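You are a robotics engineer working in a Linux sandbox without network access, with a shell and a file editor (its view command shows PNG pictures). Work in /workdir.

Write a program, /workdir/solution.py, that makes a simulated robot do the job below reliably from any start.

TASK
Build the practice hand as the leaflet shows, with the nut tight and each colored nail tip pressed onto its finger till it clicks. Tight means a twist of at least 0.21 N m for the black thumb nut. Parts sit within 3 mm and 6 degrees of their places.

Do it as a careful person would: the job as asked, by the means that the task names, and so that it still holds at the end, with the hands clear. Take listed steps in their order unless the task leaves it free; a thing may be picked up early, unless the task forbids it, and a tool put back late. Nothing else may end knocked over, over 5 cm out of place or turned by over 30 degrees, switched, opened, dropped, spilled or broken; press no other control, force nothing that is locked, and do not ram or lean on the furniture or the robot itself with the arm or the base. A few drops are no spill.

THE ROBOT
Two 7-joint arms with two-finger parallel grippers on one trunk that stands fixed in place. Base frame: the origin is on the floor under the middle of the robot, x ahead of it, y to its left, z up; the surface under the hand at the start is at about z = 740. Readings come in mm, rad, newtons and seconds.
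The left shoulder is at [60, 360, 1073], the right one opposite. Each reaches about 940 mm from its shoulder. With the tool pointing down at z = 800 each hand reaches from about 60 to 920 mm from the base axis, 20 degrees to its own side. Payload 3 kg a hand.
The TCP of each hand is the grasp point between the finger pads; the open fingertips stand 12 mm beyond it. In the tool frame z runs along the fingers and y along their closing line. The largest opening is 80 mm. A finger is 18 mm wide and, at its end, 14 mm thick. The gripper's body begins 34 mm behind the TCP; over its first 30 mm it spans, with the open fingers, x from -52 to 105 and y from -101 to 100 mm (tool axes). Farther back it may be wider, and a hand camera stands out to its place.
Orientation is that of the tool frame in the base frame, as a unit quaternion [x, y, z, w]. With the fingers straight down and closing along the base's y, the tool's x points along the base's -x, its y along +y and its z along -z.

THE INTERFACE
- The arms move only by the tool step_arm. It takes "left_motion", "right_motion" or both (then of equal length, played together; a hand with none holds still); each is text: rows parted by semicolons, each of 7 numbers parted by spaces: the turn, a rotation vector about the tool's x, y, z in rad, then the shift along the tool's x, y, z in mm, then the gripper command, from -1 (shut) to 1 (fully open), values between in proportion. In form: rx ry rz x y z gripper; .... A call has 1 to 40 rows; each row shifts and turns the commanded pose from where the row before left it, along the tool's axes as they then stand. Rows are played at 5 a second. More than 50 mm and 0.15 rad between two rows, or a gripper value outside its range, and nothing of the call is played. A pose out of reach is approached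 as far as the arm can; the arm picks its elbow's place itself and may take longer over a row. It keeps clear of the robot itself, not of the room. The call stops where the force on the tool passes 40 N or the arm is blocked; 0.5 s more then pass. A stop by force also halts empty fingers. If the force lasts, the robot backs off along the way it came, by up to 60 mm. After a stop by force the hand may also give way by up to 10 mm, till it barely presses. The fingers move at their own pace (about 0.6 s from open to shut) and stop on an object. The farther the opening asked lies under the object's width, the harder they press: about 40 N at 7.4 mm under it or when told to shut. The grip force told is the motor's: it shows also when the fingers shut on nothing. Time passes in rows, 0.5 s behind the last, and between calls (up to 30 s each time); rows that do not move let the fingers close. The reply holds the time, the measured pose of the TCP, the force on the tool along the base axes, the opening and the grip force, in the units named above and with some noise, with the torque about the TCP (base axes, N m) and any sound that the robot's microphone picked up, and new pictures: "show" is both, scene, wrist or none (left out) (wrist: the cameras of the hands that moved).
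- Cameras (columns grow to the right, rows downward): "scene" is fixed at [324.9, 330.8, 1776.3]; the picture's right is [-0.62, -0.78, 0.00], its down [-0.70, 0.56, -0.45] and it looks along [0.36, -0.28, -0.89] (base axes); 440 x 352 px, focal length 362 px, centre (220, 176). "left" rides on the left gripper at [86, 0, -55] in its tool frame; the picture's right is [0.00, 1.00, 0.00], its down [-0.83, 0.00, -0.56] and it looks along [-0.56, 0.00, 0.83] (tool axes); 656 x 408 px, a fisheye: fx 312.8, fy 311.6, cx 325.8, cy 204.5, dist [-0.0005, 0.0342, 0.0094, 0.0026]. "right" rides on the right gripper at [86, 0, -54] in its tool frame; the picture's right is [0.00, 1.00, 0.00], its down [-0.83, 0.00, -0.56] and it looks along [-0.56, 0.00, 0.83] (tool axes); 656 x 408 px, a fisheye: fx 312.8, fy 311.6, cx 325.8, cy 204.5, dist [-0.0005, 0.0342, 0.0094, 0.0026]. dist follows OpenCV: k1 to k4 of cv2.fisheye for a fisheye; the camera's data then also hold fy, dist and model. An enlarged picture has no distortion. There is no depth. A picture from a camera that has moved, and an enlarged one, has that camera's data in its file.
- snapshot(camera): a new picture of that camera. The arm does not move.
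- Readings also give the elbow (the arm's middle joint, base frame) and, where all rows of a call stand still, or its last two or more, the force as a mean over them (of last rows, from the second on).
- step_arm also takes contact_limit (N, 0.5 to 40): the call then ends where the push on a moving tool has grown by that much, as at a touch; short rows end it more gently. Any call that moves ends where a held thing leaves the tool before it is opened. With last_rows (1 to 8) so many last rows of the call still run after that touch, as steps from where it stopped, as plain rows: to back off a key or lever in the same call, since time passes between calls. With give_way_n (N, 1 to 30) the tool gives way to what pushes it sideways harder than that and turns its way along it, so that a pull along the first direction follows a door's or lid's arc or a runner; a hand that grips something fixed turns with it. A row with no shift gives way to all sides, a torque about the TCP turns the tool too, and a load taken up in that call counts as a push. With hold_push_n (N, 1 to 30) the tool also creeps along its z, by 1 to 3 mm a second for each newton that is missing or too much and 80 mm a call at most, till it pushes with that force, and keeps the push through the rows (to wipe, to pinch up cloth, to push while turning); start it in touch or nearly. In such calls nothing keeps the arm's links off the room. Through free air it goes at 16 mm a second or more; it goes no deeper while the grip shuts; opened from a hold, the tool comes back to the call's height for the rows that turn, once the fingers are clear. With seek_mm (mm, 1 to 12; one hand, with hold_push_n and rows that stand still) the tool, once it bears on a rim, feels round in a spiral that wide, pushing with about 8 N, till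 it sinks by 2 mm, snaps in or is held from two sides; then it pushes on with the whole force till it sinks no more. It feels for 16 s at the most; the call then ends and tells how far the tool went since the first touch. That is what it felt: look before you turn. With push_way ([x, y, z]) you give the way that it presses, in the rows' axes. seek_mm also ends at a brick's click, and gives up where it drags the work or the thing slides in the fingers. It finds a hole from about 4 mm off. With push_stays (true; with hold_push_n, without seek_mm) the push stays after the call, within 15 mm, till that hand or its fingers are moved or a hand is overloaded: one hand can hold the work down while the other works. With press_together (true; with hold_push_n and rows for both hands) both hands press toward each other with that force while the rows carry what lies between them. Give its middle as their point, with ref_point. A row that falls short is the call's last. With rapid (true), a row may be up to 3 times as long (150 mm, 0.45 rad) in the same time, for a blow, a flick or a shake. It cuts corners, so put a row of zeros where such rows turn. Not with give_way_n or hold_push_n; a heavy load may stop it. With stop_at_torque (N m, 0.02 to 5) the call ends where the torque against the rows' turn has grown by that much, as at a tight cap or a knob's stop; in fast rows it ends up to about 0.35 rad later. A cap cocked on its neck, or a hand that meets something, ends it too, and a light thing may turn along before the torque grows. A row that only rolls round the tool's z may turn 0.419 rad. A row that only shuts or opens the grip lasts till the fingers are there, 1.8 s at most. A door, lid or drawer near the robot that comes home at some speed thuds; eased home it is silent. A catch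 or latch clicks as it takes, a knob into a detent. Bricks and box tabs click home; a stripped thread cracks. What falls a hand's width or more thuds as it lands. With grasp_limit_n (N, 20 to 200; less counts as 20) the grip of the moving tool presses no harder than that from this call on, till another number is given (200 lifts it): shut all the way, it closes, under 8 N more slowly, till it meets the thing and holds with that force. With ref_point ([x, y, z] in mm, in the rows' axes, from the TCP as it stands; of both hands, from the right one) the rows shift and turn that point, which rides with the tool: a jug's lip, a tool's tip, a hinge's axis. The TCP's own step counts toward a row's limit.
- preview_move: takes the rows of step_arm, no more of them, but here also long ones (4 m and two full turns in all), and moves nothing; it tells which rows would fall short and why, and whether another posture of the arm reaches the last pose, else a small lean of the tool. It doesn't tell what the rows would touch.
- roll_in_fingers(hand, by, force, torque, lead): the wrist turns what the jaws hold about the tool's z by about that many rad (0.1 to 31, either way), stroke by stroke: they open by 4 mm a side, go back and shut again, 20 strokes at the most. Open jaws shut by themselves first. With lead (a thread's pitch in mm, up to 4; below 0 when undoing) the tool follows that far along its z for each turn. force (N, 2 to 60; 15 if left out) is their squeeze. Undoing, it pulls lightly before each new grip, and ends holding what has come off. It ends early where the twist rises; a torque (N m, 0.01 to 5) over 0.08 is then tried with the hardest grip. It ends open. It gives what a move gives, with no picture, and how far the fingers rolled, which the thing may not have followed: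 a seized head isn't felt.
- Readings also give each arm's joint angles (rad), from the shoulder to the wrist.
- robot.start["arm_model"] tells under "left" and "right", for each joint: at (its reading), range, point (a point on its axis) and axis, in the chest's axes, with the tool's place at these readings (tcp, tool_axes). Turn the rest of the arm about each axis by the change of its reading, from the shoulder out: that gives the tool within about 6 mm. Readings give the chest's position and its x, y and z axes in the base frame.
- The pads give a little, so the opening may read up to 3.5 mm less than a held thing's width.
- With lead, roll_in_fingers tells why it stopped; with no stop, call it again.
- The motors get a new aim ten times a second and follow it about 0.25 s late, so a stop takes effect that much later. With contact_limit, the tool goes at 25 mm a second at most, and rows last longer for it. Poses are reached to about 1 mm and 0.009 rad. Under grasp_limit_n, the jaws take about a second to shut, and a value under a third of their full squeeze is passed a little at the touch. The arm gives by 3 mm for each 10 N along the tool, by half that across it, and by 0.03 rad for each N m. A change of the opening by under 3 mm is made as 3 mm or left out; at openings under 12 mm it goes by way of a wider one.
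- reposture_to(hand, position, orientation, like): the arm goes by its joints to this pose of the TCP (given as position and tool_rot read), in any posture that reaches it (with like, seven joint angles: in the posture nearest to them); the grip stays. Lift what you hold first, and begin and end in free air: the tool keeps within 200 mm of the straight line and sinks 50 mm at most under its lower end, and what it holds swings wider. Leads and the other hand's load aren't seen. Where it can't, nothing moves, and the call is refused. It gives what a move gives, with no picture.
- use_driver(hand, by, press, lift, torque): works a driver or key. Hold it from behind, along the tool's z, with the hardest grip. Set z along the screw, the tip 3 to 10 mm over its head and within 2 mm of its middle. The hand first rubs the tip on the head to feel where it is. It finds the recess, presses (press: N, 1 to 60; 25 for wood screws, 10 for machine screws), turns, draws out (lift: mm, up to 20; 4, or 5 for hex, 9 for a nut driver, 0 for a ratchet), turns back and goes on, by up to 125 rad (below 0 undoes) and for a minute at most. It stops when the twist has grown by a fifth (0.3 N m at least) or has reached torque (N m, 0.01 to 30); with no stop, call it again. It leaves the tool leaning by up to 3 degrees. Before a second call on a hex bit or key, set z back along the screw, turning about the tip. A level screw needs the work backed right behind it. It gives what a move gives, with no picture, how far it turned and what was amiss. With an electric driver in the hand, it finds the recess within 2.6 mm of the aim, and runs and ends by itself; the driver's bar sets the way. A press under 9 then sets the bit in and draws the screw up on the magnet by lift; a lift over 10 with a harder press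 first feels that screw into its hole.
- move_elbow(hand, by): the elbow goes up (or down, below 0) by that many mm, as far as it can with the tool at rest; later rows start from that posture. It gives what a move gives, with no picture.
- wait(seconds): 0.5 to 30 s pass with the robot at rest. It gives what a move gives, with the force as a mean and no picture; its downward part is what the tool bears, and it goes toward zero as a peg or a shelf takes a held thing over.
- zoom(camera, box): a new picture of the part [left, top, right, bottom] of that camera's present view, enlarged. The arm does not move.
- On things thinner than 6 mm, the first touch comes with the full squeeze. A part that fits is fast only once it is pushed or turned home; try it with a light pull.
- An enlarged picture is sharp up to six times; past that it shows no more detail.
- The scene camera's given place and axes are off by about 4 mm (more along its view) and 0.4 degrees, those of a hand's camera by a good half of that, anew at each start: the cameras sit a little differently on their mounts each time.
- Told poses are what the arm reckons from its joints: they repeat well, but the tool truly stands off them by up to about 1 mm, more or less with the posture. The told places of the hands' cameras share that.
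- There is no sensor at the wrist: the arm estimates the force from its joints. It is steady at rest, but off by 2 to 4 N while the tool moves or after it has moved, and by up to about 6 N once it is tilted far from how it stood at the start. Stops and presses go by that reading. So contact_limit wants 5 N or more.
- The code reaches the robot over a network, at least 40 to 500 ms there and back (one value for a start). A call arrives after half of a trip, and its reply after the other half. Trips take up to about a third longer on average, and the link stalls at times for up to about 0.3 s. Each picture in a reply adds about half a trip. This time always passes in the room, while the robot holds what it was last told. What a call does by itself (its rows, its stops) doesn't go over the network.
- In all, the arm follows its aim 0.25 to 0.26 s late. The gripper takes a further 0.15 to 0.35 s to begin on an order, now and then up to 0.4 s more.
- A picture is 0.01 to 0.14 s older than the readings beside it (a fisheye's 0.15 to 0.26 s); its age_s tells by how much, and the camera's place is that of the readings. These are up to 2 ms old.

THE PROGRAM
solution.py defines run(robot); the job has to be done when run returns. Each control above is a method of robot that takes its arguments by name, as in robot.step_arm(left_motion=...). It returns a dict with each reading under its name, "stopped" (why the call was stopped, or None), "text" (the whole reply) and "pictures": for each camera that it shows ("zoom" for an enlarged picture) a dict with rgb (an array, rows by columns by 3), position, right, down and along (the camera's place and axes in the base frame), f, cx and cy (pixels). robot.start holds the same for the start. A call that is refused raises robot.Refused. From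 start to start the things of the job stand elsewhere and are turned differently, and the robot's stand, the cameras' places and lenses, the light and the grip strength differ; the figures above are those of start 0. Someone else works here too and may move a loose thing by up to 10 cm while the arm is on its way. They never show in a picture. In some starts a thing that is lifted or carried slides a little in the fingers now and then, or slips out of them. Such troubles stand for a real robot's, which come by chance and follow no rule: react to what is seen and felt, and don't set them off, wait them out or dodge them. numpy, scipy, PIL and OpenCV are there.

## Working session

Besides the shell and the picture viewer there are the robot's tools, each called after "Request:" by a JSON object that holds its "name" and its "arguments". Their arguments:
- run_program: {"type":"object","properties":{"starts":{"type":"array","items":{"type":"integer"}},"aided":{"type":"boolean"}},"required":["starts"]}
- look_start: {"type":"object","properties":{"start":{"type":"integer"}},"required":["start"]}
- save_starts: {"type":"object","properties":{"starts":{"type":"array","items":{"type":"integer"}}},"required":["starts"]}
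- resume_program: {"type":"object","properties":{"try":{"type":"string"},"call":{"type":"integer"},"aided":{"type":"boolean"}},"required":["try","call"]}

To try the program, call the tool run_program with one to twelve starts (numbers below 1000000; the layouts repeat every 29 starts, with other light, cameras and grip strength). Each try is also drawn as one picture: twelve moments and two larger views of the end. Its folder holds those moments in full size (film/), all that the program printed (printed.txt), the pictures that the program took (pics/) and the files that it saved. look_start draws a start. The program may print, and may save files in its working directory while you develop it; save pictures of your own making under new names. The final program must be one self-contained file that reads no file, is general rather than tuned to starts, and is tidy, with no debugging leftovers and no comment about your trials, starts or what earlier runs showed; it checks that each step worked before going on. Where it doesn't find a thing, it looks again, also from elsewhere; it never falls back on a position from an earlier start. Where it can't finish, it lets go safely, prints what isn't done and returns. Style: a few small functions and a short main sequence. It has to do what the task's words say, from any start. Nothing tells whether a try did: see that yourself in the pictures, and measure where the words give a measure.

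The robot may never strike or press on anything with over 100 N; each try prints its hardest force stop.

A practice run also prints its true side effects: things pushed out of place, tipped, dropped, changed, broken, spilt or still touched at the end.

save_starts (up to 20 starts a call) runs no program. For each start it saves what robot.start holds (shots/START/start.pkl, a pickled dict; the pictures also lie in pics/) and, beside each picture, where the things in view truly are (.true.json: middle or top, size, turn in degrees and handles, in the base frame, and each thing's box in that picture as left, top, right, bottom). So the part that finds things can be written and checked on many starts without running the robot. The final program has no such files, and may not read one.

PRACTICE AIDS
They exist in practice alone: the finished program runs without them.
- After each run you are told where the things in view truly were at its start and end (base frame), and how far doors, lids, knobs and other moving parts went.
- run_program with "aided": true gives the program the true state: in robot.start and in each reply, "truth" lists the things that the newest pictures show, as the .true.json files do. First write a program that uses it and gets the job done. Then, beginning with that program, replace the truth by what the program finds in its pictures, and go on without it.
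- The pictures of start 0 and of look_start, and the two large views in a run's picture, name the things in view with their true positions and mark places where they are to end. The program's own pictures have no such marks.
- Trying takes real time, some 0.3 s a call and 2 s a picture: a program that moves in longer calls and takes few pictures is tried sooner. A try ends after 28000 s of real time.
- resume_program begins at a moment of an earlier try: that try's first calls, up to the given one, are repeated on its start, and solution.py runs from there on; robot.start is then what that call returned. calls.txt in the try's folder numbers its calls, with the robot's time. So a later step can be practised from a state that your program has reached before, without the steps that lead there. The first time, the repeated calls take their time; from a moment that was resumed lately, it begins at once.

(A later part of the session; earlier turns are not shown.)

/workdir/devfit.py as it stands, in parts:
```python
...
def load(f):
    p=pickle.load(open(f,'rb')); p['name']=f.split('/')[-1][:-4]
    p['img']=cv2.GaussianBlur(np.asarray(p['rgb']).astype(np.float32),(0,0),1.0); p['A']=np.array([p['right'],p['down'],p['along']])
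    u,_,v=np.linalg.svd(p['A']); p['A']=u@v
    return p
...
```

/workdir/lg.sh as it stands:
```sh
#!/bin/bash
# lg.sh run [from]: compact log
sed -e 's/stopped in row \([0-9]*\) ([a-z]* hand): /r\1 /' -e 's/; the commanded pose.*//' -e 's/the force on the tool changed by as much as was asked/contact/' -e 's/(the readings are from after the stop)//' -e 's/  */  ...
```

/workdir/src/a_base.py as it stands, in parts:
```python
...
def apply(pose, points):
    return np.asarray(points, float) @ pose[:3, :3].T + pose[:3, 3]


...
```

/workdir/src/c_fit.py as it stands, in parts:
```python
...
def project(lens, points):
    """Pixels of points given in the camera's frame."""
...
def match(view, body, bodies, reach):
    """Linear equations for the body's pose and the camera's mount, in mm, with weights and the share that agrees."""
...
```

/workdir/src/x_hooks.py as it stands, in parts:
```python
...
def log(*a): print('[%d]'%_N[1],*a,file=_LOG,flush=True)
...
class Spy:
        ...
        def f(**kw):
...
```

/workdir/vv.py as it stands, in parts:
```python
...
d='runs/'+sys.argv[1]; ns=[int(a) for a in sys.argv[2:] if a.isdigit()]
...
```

```bash
cd /workdir; ./lg.sh 026_start16 | awk '/===== build_in cover/{p=1} /===== build_in nut/{p=0} /===== build_in teal/{p=1} /===== build_in orange/{p=0} p' | grep -v "best v.*of 12\|best v.*of 1 " | head -130; grep -h "40 N" runs/026_start1[67]/log.txt | cut -c1-200; grep -h "hold_push_n" runs/0{19,20,26}_start*/log.txt | sed -e 's/.*hold_push_n.: \([0-9]*\).*STOP/\1/' | sort | uniq -c
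```

```text
[211] ===== build_in cover
[212] ELBOW right [45.1, -182.9, 1347.2] [-1.133, -0.717, 0.846, 2.452, 0.546, 1.258, -0.614]
[213] now [1.1, -321.1, 1392.0] [-0.356, -0.464, 0.19, 2.484, 0.091, 1.112, -0.229] [460.3, -420.0, 1090.1] None
[216] TRANSFER cover left roll 0 grip [33. 0. 13. 0. 0. 0.] there [-0. -0. 1. -0. -0. 0.] open 64
[218] fit v60 cover moved [ 0.01 -0.37 1.49 0. 0. -0.03] at [666.68 291.16 740.63 0. 0. -54.02] sup 0.91
[220] left cl9 t 499.5 [686.3, 264.6, 754.1] F [-0.6, -0.9, -2.5] w 63.9 STOP None {}
[221] joint [ 0.06 0.24 -0.69 0. -0. -0.07] sup 0.74
[221] TRUTH cover mine-true [0.25 0.02 0.45] yaw -0.1 tilt 0 true [669.0, 288.0, 746.0] -144.0 [740.0, 753.0]
[223] ASIDE cover [671.11 279.17 739.96 -0. -0. -90. ] roll 0 drop 0.0
[225] left cl6 t 509.4 [670.2, 245.3, 754.0] F [0.1, -1.7, 0.5] w 49.9 STOP r9 contact
[225] down -0.11295169527886628 gap -0.1
[232] fit v63 cover moved [-0.03 -0.04 -0.46 0. -0. -0.02] at [670.86 278.87 739.84 -0. -0. -90.91] sup 0.78
[234] left cl9 t 527.0 [670.2, 245.8, 753.3] F [-0.5, 0.4, -2.7] w 63.7 STOP None {}
[235] joint [-0.16 -0.05 -0.15 -0. -0. -0.04] sup 0.73
[235] TRUTH cover mine-true [-0.26 0.03 0.19] yaw 0.0 tilt 0 true [671.0, 275.0, 746.0] 179.0 [740.0, 753.0]
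[240] fit v65 stand moved [ 0.73 -0.37 0.57 -0.01 0. 0.19] at [691.24 -40.27 762.33 -0.02 -0.04 0.18] sup 0.96
[240] best v65 cover of 3 at [640.12 -40.53 809.53 0.76 -5.4 0.18] sup 0.87
[240] measure cover slid [ 0.6 0.1 -1.26 -0.36 5.3 0.06] sup 0.87
[240] TRUTH cover mine-true [ 1.49 -0.61 1.38] yaw 0.2 tilt 4 true [642.0, -40.0, 815.0] -90.0 [805.0, 826.0]
[242] left cl9 t 546.8 [725.5, -40.0, 823.6] F [0.5, -0.1, -3.1] w 49.7 STOP None {}
[243] circled [ 1.97 -0.24 24.2 0.2 -0.24 0.33] [1.1, -0.6, 0.2]
[244] left cl9 t 556.1 [726.2, -40.4, 811.4] F [-0.8, 0.4, -2.7] w 49.7 STOP None {}
[245] circled [ 1.06 -0.11 13.23 0.32 0.1 0.32] [3.6, 1.0, -0.9]
[246] left cl7 t 565.6 [726.4, -39.9, 807.0] F [2.0, -2.2, -1.8] w 49.7 STOP r4 contact
[246] lower cover 0.7 left [ 0.53 -0.02 11.87 0.2 0.1 0.33] held [ 33.11 0.08 -17.91 -8.32 -0.56 -179.75]
[247] fit v66 stand moved [-0.36 0.09 -0.22 -0. -0. -0.05] at [690.88 -40.18 762.11 -0.02 -0.04 0.13] sup 0.99
[247] best v66 cover of 3 at [691.32 -40.56 793.45 -0.33 2.9 0.66] sup 0.90
[247] measure cover slid [ 0.07 0.03 -0.51 0.04 -2.96 0.13] sup 0.90
[247] TRUTH cover mine-true [0.64 0.53 0.74] yaw 0.7 tilt 4 true [695.0, -41.0, 799.0] -90.0 [789.0, 810.0]
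[247] off [ 0.45 -0.39 13.34 -0.31 2.94 0.53]
[250] fit v67 stand moved [-0.03 -0.17 0.05 -0. 0. 0.07] at [690.86 -40.35 762.16 -0.02 -0.04 0.2 ] sup 0.91
[250] best v67 cover of 3 at [639.83 -39.72 813.09 -0. -4.06 0.29] sup 0.89
[250] measure cover slid [ 1.19 -0.02 -2.37 0.03 4.07 0.37] sup 0.89
[250] TRUTH cover mine-true [ 1.36 -0.7 0.85] yaw 0.3 tilt 3 true [642.0, -39.0, 819.0] -90.0 [810.0, 828.0]
[252] left cl9 t 575.3 [727.5, -40.1, 826.4] F [-0.9, -0.4, -1.9] w 49.0 STOP None {}
[253] circled [ 3.97 0.49 24.43 -0.34 -0.39 -0.07] [0.4, -2.5, 1.3]
[254] left cl9 t 584.6 [730.2, -37.4, 818.4] F [4.3, 0.0, 4.4] w 0.0 STOP r3 the held thing left the tool
[254] LOST cover it slipped out of the jaws
[255] ELBOW left [28.1, 225.9, 1369.1] [-0.939, -0.602, 0.703, 2.47, 0.41, 1.187, -0.494]
[256] now [-5.0, 364.0, 1393.0] [-0.049, -0.454, -0.091, 2.487, -0.038, 1.11, -0.113] [459.5, 419.2, 1087.5] None
[263] fit v69 cover moved [-0.51 1.53 -0.94 0.66 -0.12 -0.23] at [740.1 41.75 749.14 -0.41 -0.17 -50.06] sup 0.80
[263] EXAMINE cover [740.28 41.86 748.93 -0.68 -0.61 -50.05] gap 8.1 sup 0.66
[263] TRUTH cover mine-true [-0.18 -0.11 -0.51] yaw -0.0 tilt 0 true [743.0, 39.0, 756.0] -140.0 [750.0, 763.0]
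[263] TRANSFER cover left roll 0 grip [33. 0.68 12.96 -6. 0. 0. ] there [ 0.07 -0.55 4.97 -0. 0. -12. ] open 66
[266] fit v70 cover moved [ 0.66 -0.14 0.95 0. 0. 0.16] at [740.59 41.27 749.89 -0.68 -0.61 -49.88] sup 0.78
[268] left cl9 t 618.4 [761.9, 16.2, 768.3] F [-1.6, -2.3, -0.6] w 66.0 STOP None {}
[269] joint [-0.22 0.12 0.06 0. 0. -0.22] sup 0.69
[269] TRUTH cover mine-true [ 0.07 -0.45 0.5 ] yaw -0.1 tilt 0 true [743.0, 39.0, 756.0] -140.0 [750.0, 763.0]
[272] LOST cover the jaws did not get it
[279] fit v73 cover moved [ 0.18 -0.47 -0.01 0.1 -0.19 -0.1 ] at [738.07 42.74 749.47 0.11 -0.57 -64.71] sup 0.84
[279] EXAMINE cover [738.58 42.95 749.12 -0.05 -0.63 -64.71] gap 8.5 sup 0.80
[279] TRUTH cover mine-true [ 1.23 0.37 -0.35] yaw 0.3 tilt 0 true [739.0, 39.0, 756.0] -155.0 [750.0, 763.0]
[279] TRANSFER cover left roll 0 grip [ 32.27 1.34 12.82 -11.99 -5.98 0.63] there [ 0.11 -0.2 0.97 -0. -0. -0. ] open 59
[281] fit v74 cover moved [ 0.11 -1.17 0.79 -0. 0. -0.06] at [737.56 42.35 749.9 -0.05 -0.63 -64.77] sup 0.79
[283] left cl9 t 648.2 [752.3, 14.4, 764.3] F [0.3, -0.3, -1.1] w 59.1 STOP None {}
[284] joint [ 0.01 -0.02 -0.09 -0. 0. 0.06] sup 0.73
[284] TRUTH cover mine-true [ 0.2 -0.24 0.34] yaw 0.3 tilt 0 true [739.0, 39.0, 756.0] -155.0 [750.0, 763.0]
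[286] ASIDE cover [671.11 192.28 748.79 -0. -0. -90. ] roll 0 drop 8.8
[288] left cl6 t 659.8 [672.6, 160.2, 760.4] F [-2.4, -0.4, -0.1] w 47.6 STOP r9 contact
[288] down -2.5536786836651117 gap 6.0
[297] fit v77 cover moved [ 0.07 -0.67 0.93 -0.56 -0.14 -0.01] at [666.22 192.92 740.75 -0.34 0.26 -92.47] sup 0.89
[297] EXAMINE cover [666.72 193.01 740.03 0.23 0.07 -92.43] gap -0.2 sup 0.79
[297] TRUTH cover mine-true [ 0.54 -0. 0.51] yaw 0.6 tilt 0 true [666.0, 189.0, 746.0] 177.0 [740.0, 753.0]
[299] fit v78 cover moved [-0.22 -0.8 0.17 0. -0. -0.07] at [665.93 193.27 740.35 0.23 0.07 -92.5 ] sup 0.81
[301] left cl9 t 682.6 [664.7, 160.7, 752.6] F [0.0, -0.3, -2.0] w 63.9 STOP None {}
[302] joint [-0.15 0.09 -0.44 0. -0. -0.11] sup 0.68
[302] TRUTH cover mine-true [-0.17 0.4 0.4 ] yaw 0.4 tilt 0 true [666.0, 189.0, 746.0] 177.0 [740.0, 753.0]
[307] fit v80 stand moved [ 0.11 0.37 0.23 -0.01 0. -0.02] at [690.96 -39.98 762.39 -0.03 -0.03 0.18] sup 0.96
[307] best v80 cover of 3 at [642.69 -40.65 814.29 0.42 -3.36 0.63] sup 0.87
[307] measure cover slid [-0.87 0.18 0.7 -0.15 3.16 -0.16] sup 0.87
[307] TRUTH cover mine-true [1.3 0.34 1.01] yaw -0.4 tilt 2 true [645.0, -41.0, 820.0] -89.0 [812.0, 829.0]
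[309] left cl9 t 702.0 [723.3, -39.4, 820.9] F [0.8, 1.2, -1.3] w 49.9 STOP None {}
[310] circled [ 0.92 0.11 23.63 -0.07 0.15 0.24] [3.4, -2.6, -1.2]
[311] left cl9 t 711.2 [723.5, -39.2, 809.3] F [2.6, -0.6, -1.9] w 49.9 STOP None {}
[312] circled [ 0.03 0.08 12.86 0.15 -0.2 -0.23] [5.0, -1.9, 3.4]
[313] left cl7 t 720.6 [723.9, -39.5, 804.9] F [3.7, -2.3, -2.4] w 49.9 STOP r4 contact
[313] lower cover 0.7 left [-0.1 -0.12 12.37 0.15 -0.2 -0.23] held [ 31.47 0.08 -13.9 4.96 0.24 179.78]
[314] fit v81 stand moved [ 0.09 -0.27 -0.2 -0. -0. 0.01] at [691.05 -40.25 762.2 -0.03 -0.03 0.2 ] sup 0.95
[314] best v81 cover of 3 at [691.51 -39.82 794.03 -0.28 2.99 0.18] sup 0.88
[314] measure cover slid [-0.06 -0.03 -0.39 0.03 -2.85 0.14] sup 0.88
[314] TRUTH cover mine-true [0.84 0.22 0.32] yaw 0.2 tilt 4 true [695.0, -40.0, 800.0] -90.0 [790.0, 810.0]
[314] off [ 0.48 0.41 13.84 -0.25 3.02 -0.02]
[317] fit v82 stand moved [ 0.06 0.2 -0. -0. 0. 0. ] at [691.11 -40.05 762.2 -0.03 -0.03 0.2 ] sup 0.95
[317] best v82 cover of 3 at [640.43 -39.89 815.32 -0.12 -0.14 0.17] sup 0.91
[317] measure cover slid [-0.09 0.01 0.04 -0. 0.07 -0.01] sup 0.91
[317] TRUTH cover mine-true [1.42 0.14 0.83] yaw 0.2 tilt 1 true [643.0, -40.0, 821.0] -90.0 [814.0, 829.0]
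[319] left cl9 t 730.7 [723.9, -39.6, 822.1] F [-0.7, -1.0, -1.5] w 49.7 STOP None {}
[320] circled [-0.77 0.02 23.29 0.19 0.34 -0.01] [6.9, -1.4, -2.5]
[321] left cl9 t 739.9 [724.1, -39.0, 810.7] F [8.3, -0.8, 0.6] w 49.7 STOP None {}
[322] circled [-0.82 -0.1 14.99 0.3 -0. -0.23] [9.3, -0.7, 6.9]
[323] left cl7 t 749.5 [724.3, -39.7, 805.1] F [0.8, -2.9, -0.3] w 49.7 STOP r5 contact
[323] lower cover 1.1 left [-1.44 -0.01 12.39 0.07 -0.12 -0.23] held [ 31.61 0.13 -12.71 0.59 0.19 179.96]
[324] fit v83 stand moved [-0.26 -0.26 -0.08 -0. 0. -0.08] at [690.85 -40.31 762.11 -0.04 -0.03 0.12] sup 0.93
[324] best v83 cover of 3 at [691.07 -40.11 793.69 -0.13 6.31 0.31] sup 0.87
[324] measure cover slid [ 1.1 0.03 -2.43 0.02 -6.27 0.25] sup 0.87
[324] TRUTH cover mine-true [ 0.76 -0.07 0.71] yaw 0.3 tilt 7 true [695.0, -40.0, 799.0] -90.0 [787.0, 812.0]
[324] off [ 0.24 0.18 13.57 -0.09 6.34 0.19]
[327] fit v84 stand moved [ 0.24 0.35 0.15 -0. 0. 0.08] at [691.08 -39.96 762.26 -0.04 -0.03 0.2 ] sup 0.96
[327] best v84 cover of 3 at [641.68 -40.28 810.62 -0.21 -0.14 0.18] sup 0.90
[327] measure cover slid [-0.02 0.03 -0.01 0.02 0.04 -0.01] sup 0.90
[327] TRUTH cover mine-true [ 0.66 -0.25 0.13] yaw 0.2 tilt 1 true [645.0, -40.0, 817.0] -90.0 [809.0, 824.0]
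[329] left cl9 t 759.2 [723.2, -39.8, 823.3] F [0.1, 0.0, -2.7] w 49.7 STOP None {}
[330] circled [-3.17 0.44 24.12 0.23 -0.04 0.01] [-1.4, -2.1, -1.5]
[331] left cl9 t 768.5 [722.8, -39.3, 810.9] F [0.1, -0.4, -2.0] w 49.7 STOP None {}
[332] circled [-1.38 0.42 12.64 0.09 -0.27 0.46] [0.3, 0.4, -2.2]
[333] left cl7 t 778.9 [723.1, -39.5, 796.2] F [0.7, 0.6, 1.8] w 49.7 STOP None {}
[333] lower cover 1.6 left [-0.37 -0.1 0.89 -0.23 0.3 -0.02] held [ 33.12 0.32 -11.69 9.18 -0.13 -179.57]
[334] fit v85 stand moved [ 0.1 -0.12 -0.15 0. -0. -0.05] at [691.18 -40.08 762.11 -0.04 -0.03 0.15] sup 0.95
[334] best v85 cover of 3 at [691.35 -39.85 780.92 0.19 -0.45 0.3 ] sup 0.87
[334] measure cover slid [ 0.09 0. -0.01 -0.05 0.18 0.05] sup 0.87
[334] TRUTH cover mine-true [0.3 0.15 0.45] yaw 0.3 tilt 1 true [695.0, -40.0, 787.0] -90.0 [780.0, 794.0]
[334] off [ 0.18 0.22 0.81 0.23 -0.41 0.15]
[338] fit v86 stand moved [-0.2 -0.24 -0.32 -0. 0. 0.05] at [690.98 -40.32 761.79 -0.04 -0.03 0.2 ] sup 0.98
[338] fit v86 cover moved [-0.2 0.15 0.37 0.09 -0.88 0.04] at [690.78 -40.16 780.16 0.05 -0.91 0.24] sup 0.85
[338] cover OFF [-0.2 0.15 0.37 0.09 -0.88 0.04] sup 0.85
[338] TRUTH cover mine-true [ 0.67 -0.14 0.72] yaw 0.2 tilt 0 true [694.0, -40.0, 786.0] -90.0 [780.0, 793.0]
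[338] STATE cover
[384] ===== build_in teal
[389] fit v100 teal moved [ 0.02 -0.26 0.01 -0. -0. 0.18] at [823.94 159.4 757.99 -0. 0. 8.34] sup 1.00
[391] left cl9 t 1073.0 [820.0, 159.2, 772.1] F [-0.7, -0.8, 0.3] w 29.4 STOP None {}
[392] joint [ 0.03 -0.05 -0.09 0. -0. 0.1 ] sup 0.97
[392] TRUTH teal mine-true [-0.43 0.41 -0.27] yaw 0.4 tilt 0 true [818.0, 158.0, 762.0] -82.0 [758.0, 765.0]
[395] left {} t 1080.4 [672.5, 129.6, 802.9] F [0.4, -0.8, -0.9] w 0.0 STOP r13 the held thing left the tool
[395] LOST teal it slipped out of the jaws
[400] socket 1.01
[402] fit v103 teal moved [ 0.61 -1.18 -1.01 0.24 0.18 0.09] at [713.58 157.94 740.52 0.84 0.68 -28.05] sup 0.99
[402] EXAMINE teal [716.25 158.47 737.3 6.71 -1.36 -28.84] gap -3.6 sup 0.79
[402] TRUTH teal mine-true [ 1.38 0.19 -2.86] yaw 0.1 tilt 0 true [709.0, 161.0, 744.0] -119.0 [740.0, 747.0]
[404] fit v104 teal moved [-2.07 -0.88 -0.65 -0. 0. 0.66] at [714.04 158.78 740.15 6.69 -1.4 -28.18] sup 1.00
[406] left cl9 t 1099.2 [711.8, 159.6, 755.9] F [-2.3, -0.2, -2.2] w 29.7 STOP None {}
[408]     step_arm left {} t 1101.2 [711.8, 158.9, 759.8] F [0.0, -0.5, -0.7] w 0.0 STOP stopped in row 1 (left hand): the force on the tool passed its limit at 40 N (the readings are from after the s
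[131]     step_arm right {'contact_limit': 9} t 296.8 [773.2, -351.8, 762.3] F [0.5, 0.7, 0.3] w 28.8 STOP stopped in row 5 (right hand): the force on the tool passed its limit at 40 N (the readings a
stops so far: 1, the hardest at 40 N
stops so far: 1, the hardest at 40 N
[572]     step_arm left {} t 1351.0 [448.8, -37.6, 759.7] F [0.2, -0.2, -2.5] w 2.0 STOP stopped in row 1 (left hand): the force on the tool passed its limit at 40 N (the readings are from after the s
[589]     step_arm right {} t 1381.2 [461.6, -43.1, 759.0] F [1.4, 0.8, 1.8] w 0.0 STOP stopped in row 1 (right hand): the force on the tool passed its limit at 40 N (the readings are from after the s
[622]     step_arm left {} t 1454.1 [470.0, -44.6, 757.4] F [2.9, -0.3, -0.9] w 24.0 STOP stopped in row 1 (left hand): the force on the tool passed its limit at 40 N (the readings are from after the 
     33 13 None {'heard': 'snap'}
     24 13 None {}
     57 18 None {'heard': 'snap'}
      5 18 None {}
      1 18 stopped in row 10 (left hand): the force on the tool passed its limit at 40 N (the readings are from after the stop); the commanded pose is now the measured one {'heard': 'snap'}
      1 18 stopped in row 10 (left hand): the force on the tool passed its limit at 40 N (the readings are from after the stop); the commanded pose is now the measured one {}
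      1 18 stopped in row 12 (left hand): the force on the tool passed its limit at 40 N (the readings are from after the stop); the commanded pose is now the measured one {}
      1 18 stopped in row 6 (left hand): the force on the tool passed its limit at 40 N (the readings are from after the stop); the commanded pose is now the measured one {'heard': 'snap'}
      3 22 None {}
      1 24 stopped in row 2 (left hand): the force on the tool passed its limit at 40 N (the readings are from after the stop); the commanded pose is now the measured one {}
      1 24 stopped in row 3 (left hand): the force on the tool passed its limit at 40 N (the readings are from after the stop); the commanded pose is now the measured one {}
      1 24 stopped in row 4 (left hand): the force on the tool passed its limit at 40 N (the readings are from after the stop); the commanded pose is now the measured one {}
      1 24 stopped in row 8 (left hand): the force on the tool passed its limit at 40 N (the readings are from after the stop); the commanded pose is now the measured one {}
```

```bash
cd /workdir; cat vv.py; python3 - <<'E'
import cv2,pickle,numpy as np
from dev import *
ims=[]
for r,n in (('026_start13',47),('026_start13',49),('026_start13',57),('026_start16',66),('026_start16',81),('026_start16',85)):
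    im=cv2.imread('runs/%s/v%03d.png'%(r,n)); d=pickle.load(open('runs/%s/v%03d.pkl'%(r,n),'rb'))
    st=[f for fs in d['fits'] for f in fs if f[0]=='stand'][0][2]
    cam=d['gripper']@d['mount']; p=project(d['pic'],apply(inv(cam),apply(st,[(0,0,40.)])))[0].astype(int)
    print(im.shape,p)
    ims.append(cv2.resize(im[p[1]-45:p[1]+45,p[0]-45:p[0]+45],None,fx=4.5,fy=4.5,interpolation=cv2.INTER_CUBIC))
cv2.imwrite('v/m.png',np.vstack([np.hstack(ims[:3]),np.hstack(ims[3:])]))
E
```

```text
from dev import *
d='runs/'+sys.argv[1]; ns=[int(a) for a in sys.argv[2:] if a.isdigit()]
ims=[]
for n in ns:
    v,bs=vload(d,n); ims.append(draw(v,[] if 'raw' in sys.argv else bs))
show(ims,min(3,len(ns)) if len(ns)!=4 else 2,s=1 if len(ns)<3 or len(ns)==4 else .75)
(656, 656, 3) [318 535]
(656, 656, 3) [319 535]
(656, 656, 3) [318 583]
(656, 656, 3) [316 530]
(656, 656, 3) [318 537]
(656, 656, 3) [317 586]
```

View /workdir/v/m.png

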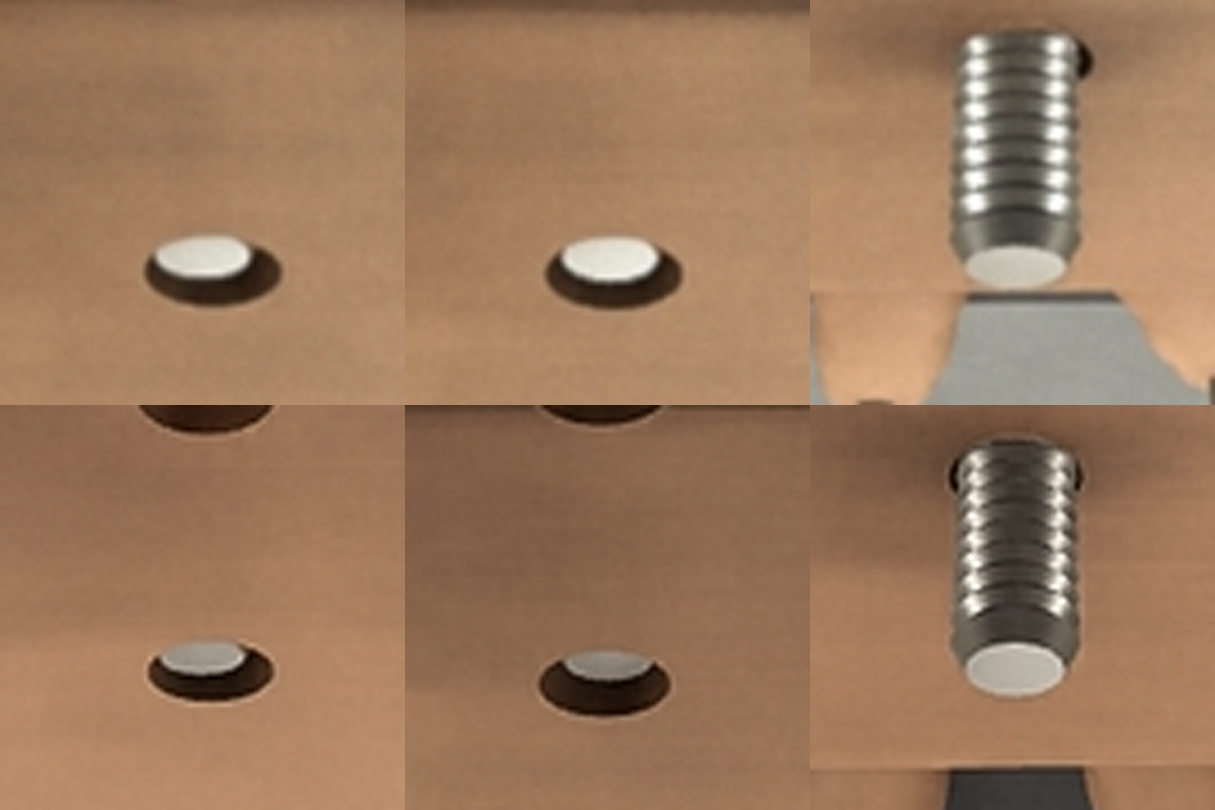

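```bash
cd /workdir; python3 - <<'E'
import re,glob,numpy as np
from collections import defaultdict
D=defaultdict(list); R=defaultdict(lambda:defaultdict(int))
for f in sorted(glob.glob('runs/02[06]_*/log.txt')):
    for l in open(f):
        m=re.match(r'\[\d+\] lower (\w+) ([\d.]+) left \[(.*?)\] held \[(.*?)\]',l)
        if m:
            v=np.array(m[3].split(),float); R[m[1]][m[2]]+=1
            D[m[1]].append(v)
np.set_printoptions(precision=2,suppress=True,linewidth=200)
for k,v in D.items():
    v=np.array(v); ok=v[v[:,2]<(9 if k=='nut' else 3)]
    print(k,dict(R[k]),'mean',ok.mean(0)[:3],'sd',ok.std(0)[:3],'max',abs(ok).max(0)[:3])
E
sed -n 1,30p runs/026_start8/texts.txt | cut -c1-200; ./lg.sh 026_start17 | awk '/===== build_in middle/{p=1} /===== build_in cover/{p=0} p' | grep -E "LOST|STOP [^N]|TRANSFER|ASIDE|EXAM|TRUTH|joint" | head -50
```

```text
palm {'0.7': 20, '1.2': 1} mean [-0.03  0.15  0.09] sd [0.28 0.34 0.27] max [0.73 0.7  0.68]
index {'0.7': 19} mean [ 0.07  0.12 -0.21] sd [0.37 0.32 0.33] max [0.76 0.8  0.68]
thumb {'0.7': 18} mean [ 0.09  0.1  -0.21] sd [0.34 0.28 0.27] max [0.98 0.6  0.7 ]
little {'0.7': 18} mean [ 0.12 -0.03 -0.42] sd [0.34 0.39 0.22] max [0.87 0.67 0.75]
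ring {'0.7': 17} mean [ 0.1   0.03 -0.2 ] sd [0.42 0.29 0.14] max [0.9  0.5  0.61]
middle {'0.7': 17} mean [ 0.06 -0.07 -0.32] sd [0.31 0.39 0.12] max [0.55 0.63 0.57]
cover {'0.7': 23, '1.1': 7, '1.6': 2} mean [-0.24 -0.06  0.79] sd [0.21 0.32 0.26] max [0.77 0.69 1.17]
nut {'0.7': 18} mean [-0.01  0.08  7.5 ] sd [0.43 0.29 0.32] max [0.94 0.75 8.09]
red {'0.7': 17} mean [ 0.23 -0.23  0.92] sd [0.32 0.35 0.41] max [0.62 1.29 1.62]
teal {'0.7': 17} mean [0.24 0.22 1.08] sd [0.25 0.33 0.47] max [0.77 0.9  1.75]
orange {'0.7': 17} mean [-0.07 -0.32  0.89] sd [0.27 0.24 0.47] max [0.49 0.8  1.77]
purple {'0.7': 19, '1.2': 1, '1.7': 1, '1.1': 1, '1.6': 1} mean [ 0.18 -0.27  0.74] sd [0.35 0.38 0.83] max [0.89 0.85 2.49]
pink {'0.7': 15} mean [ 0.28 -0.26  1.67] sd [0.32 0.21 0.51] max [0.7  0.56 2.67]
[1] step_arm {'left_motion': '0.00000 -0.00050 -0.00000 27.15985 31.70000 -17.39572 1.0000'} 
 time_s: 1.6
left_position: [459.4, 419.8, 1089.6]
left_tool_rot: [0.0, 1.0, -0.001, 0.0]
left_force: [1.2, -0.6, -0.8]
left_moment: [0.17, 0.04, 0.3]
left_width: 79.9
left_finger_force: 0.0
left_joint angles: [-0.033, -0.457, -0.106, 2.485, -0.051, 1.112, -0.105]
left_elbow: [-6.9, 367.0, 1393.0]
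right_position: [552.0, -247.5, 1064.2]
right_tool_rot: [-0.001, 1.0, -0.001, 0.001]
right_force: [2.4, 1.6, -0.5]
right_moment: [-0.3, 0.31, -0.23]
right_width: 79.9
right_finger_force: 0.1
right_joint angles: [0.124, -0.119, 0.098, 2.227, 0.012, 1.033, 0.215]
right_elbow: [102.9, -347.1, 1397.1]
left joints allow a turn about the tool's z of: [4.363, -3.142]
chest position: [0.1, -0.1, 1073.0]
chest axes: [[1.0, 0.0002, 0.0], [-0.0002, 1.0, 0.0], [0.0, 0.0, 1.0]]
[2] step_arm {'right_motion': '0.00000 0.00040 0.00000 18.40964 -34.42000 -5.19683 1.00000;'} 
 time_s: 3.3
left_position: [460.1, 420.1, 1089.5]
left_tool_rot: [0.0, 1.0, 0.0, -0.001]
left_force: [-0.2, 1.2, -0.2]
left_moment: [-0.01, -0.06, 0.24]
left_width: 79.9
left_finger_force: 0.0
left_joint angles: [-0.033, -0.456, -0.106, 2.484, -0.052, 1.114, -0.105]
[131] right cl9 t 296.8 [773.2, -351.8, 762.3] F [0.5, 0.7, 0.3] w 28.8 STOP r5 the force on the tool passed its limit at 40 N 
[131] LOST middle something is in the way of the jaws
[138] EXAMINE middle [ 740.52 -362.36 741.26 -0.42 -0.67 85.3 ] gap 1.0 sup 0.92
[138] TRUTH middle mine-true [-1.13 -0.91 1. ] yaw 0.3 tilt 0 true [739.0, -392.0, 749.0] -5.0 [740.0, 758.0]
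[143] joint [-0.13 0.03 -0.11 0. 0. 0.02] sup 0.95
[143] TRUTH middle mine-true [-0.36 -1.1 0.33] yaw 0.2 tilt 0 true [739.0, -392.0, 749.0] -5.0 [740.0, 758.0]
[146] right {} t 332.5 [446.3, -79.2, 794.9] F [0.4, 0.3, -1.9] w 0.0 STOP r40 the held thing left the tool
[146] LOST middle it slipped out of the jaws
[153] EXAMINE middle [ 498.12 -149.13 758.63 -149.22 100.08 -1.25] gap 0.8 sup 0.90
[153] TRUTH middle mine-true [-1.4 1.17 0.52] yaw 111.9 tilt 178 true [488.0, -122.0, 749.0] 22.0 [739.0, 759.0]
[153] TRANSFER middle left roll -179 grip [-15. -1.13 3.83 167.29 0. 0. ] there [ 0.04 -1.04 4.89 -0. -0. 0. ] open 32
[159] joint [ 0.07 0.01 0.2 -0. 0. 0.06] sup 0.84
[159] TRUTH middle mine-true [-0.64 1.84 0.27] yaw 112.4 tilt 178 true [488.0, -122.0, 749.0] 22.0 [739.0, 759.0]
[162] TRUTH middle mine-true [-0.39 1.44 -0.16] yaw 126.1 tilt 178 true [487.0, -122.0, 757.0] 21.0 [747.0, 767.0]
[162] ASIDE middle [ 479.59 -188.51 759.36 -126.65 73.12 -24.34] roll -143 drop 2.8
[164] left cl6 t 367.5 [474.0, -174.6, 760.1] F [-0.5, 1.1, 1.2] w 17.2 STOP r9 contact
[174] EXAMINE middle [ 475.9 -190.2 757.23 -117.37 64.75 -33.35] gap 0.5 sup 0.86
[174] TRUTH middle mine-true [-0.95 0.28 1.14] yaw 170.5 tilt 127 true [467.0, -161.0, 749.0] 35.0 [734.0, 765.0]
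[174] TRANSFER middle left roll -130 grip [-15. -4.54 6.43 118.06 0. 0. ] there [ 0.18 -0.83 3.91 -0. 0. -0. ] open 33
[180] joint [0.04 0.52 0.38 0. 0. 0.01] sup 0.72
[180] TRUTH middle mine-true [-0.42 0.92 0.66] yaw 171.3 tilt 127 true [467.0, -161.0, 749.0] 35.0 [734.0, 765.0]
[183] TRUTH middle mine-true [-0.75 0.85 -0.13] yaw 168.8 tilt 127 true [467.0, -161.0, 757.0] 35.0 [741.0, 772.0]
[183] ASIDE middle [ 476.54 -190.27 753.47 -84.59 48.84 -45.42] roll -94 drop 3.7
[185] left cl6 t 409.1 [474.1, -176.1, 760.0] F [0.4, 1.5, -0.9] w 18.8 STOP r9 contact
[196] EXAMINE middle [ 475.98 -191.87 749.46 -80.06 46.74 -47.22] gap 0.7 sup 0.88
[196] TRUTH middle mine-true [-1.43 1.15 0.61] yaw 86.7 tilt 90 true [470.0, -162.0, 749.0] 123.0 [740.0, 758.0]
[196] TRANSFER middle left roll -89 grip [-15. -5.02 9.99 77.24 0. 0. ] there [-0.01 -1.04 4.89 0. -0. -0. ] open 32
[202] joint [ 0.05 0.26 -0.03 -0. -0. 0.06] sup 0.88
[202] TRUTH middle mine-true [-0.91 1.74 0.08] yaw 86.4 tilt 90 true [470.0, -162.0, 749.0] 123.0 [740.0, 758.0]
[205] TRUTH middle mine-true [-0.63 0.79 0.33] yaw 16.7 tilt 89 true [469.0, -161.0, 756.0] -168.0 [747.0, 765.0]
[205] ASIDE middle [ 477.68 -189.61 747.28 -52.48 30.3 -54.59] roll -58 drop 2.5
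[206] left {} t 451.3 [473.5, -174.8, 781.0] F [-0.1, -0.9, 1.3] w 0.0 STOP r9 the held thing left the tool
[206] LOST middle it slipped out of the jaws
[214] EXAMINE middle [ 477.31 -183.96 743.86 -52.98 26.78 -49.1 ] gap -0.9 sup 0.87
[214] TRUTH middle mine-true [ 0.22 1.17 -0.43] yaw -0.8 tilt 58 true [465.0, -156.0, 749.0] -143.0 [737.0, 761.0]
[214] TRANSFER middle left roll -57 grip [-15. -3.66 12.47 45.35 0. 0. ] there [ 0.01 -1.04 4.89 -0. -0. 0. ] open 33
[220] joint [ 0.21 0.32 -0.25 -0. -0. -0.04] sup 0.92
[220] TRUTH middle mine-true [-0.35 1.63 0.86] yaw -0.3 tilt 58 true [465.0, -156.0, 749.0] -143.0 [737.0, 761.0]
[223] TRUTH middle mine-true [-0.87 0.72 0.76] yaw 0.2 tilt 57 true [464.0, -156.0, 756.0] -145.0 [744.0, 769.0]
[223] ASIDE middle [ 480.94 -187.72 744.02 -22.64 13.07 -59.01] roll -25 drop 2.6
[225] left cl6 t 490.5 [473.4, -175.9, 760.9] F [1.2, -1.1, 1.8] w 18.0 STOP r9 contact
[236] EXAMINE middle [ 481.2 -189.03 740. 0.97 -0.01 -59.06] gap 0.1 sup 0.92
[236] TRUTH middle mine-true [-0.6 1.13 0.09] yaw -0.1 tilt 0 true [466.0, -164.0, 749.0] -149.0 [740.0, 758.0]
[242] joint [-0.28 -0.06 -0.45 -0. -0. -0.05] sup 0.90
[242] TRUTH middle mine-true [-0.39 1.22 -0.24] yaw -0.1 tilt 0 true [466.0, -164.0, 749.0] -149.0 [740.0, 758.0]
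[246] TRUTH middle mine-true [-0.73 0.34 0.47] yaw 0.1 tilt 1 true [565.0, 20.0, 792.0] -95.0 [782.0, 801.0]
[251] TRUTH middle mine-true [-1.44 0.34 0.4 ] yaw 0.6 tilt 1 true [565.0, 20.0, 775.0] -95.0 [766.0, 784.0]
[255] TRUTH middle mine-true [-1.21 0.19 0.7 ] yaw -0.3 tilt 0 true [565.0, 20.0, 775.0] -94.0 [766.0, 784.0]
```

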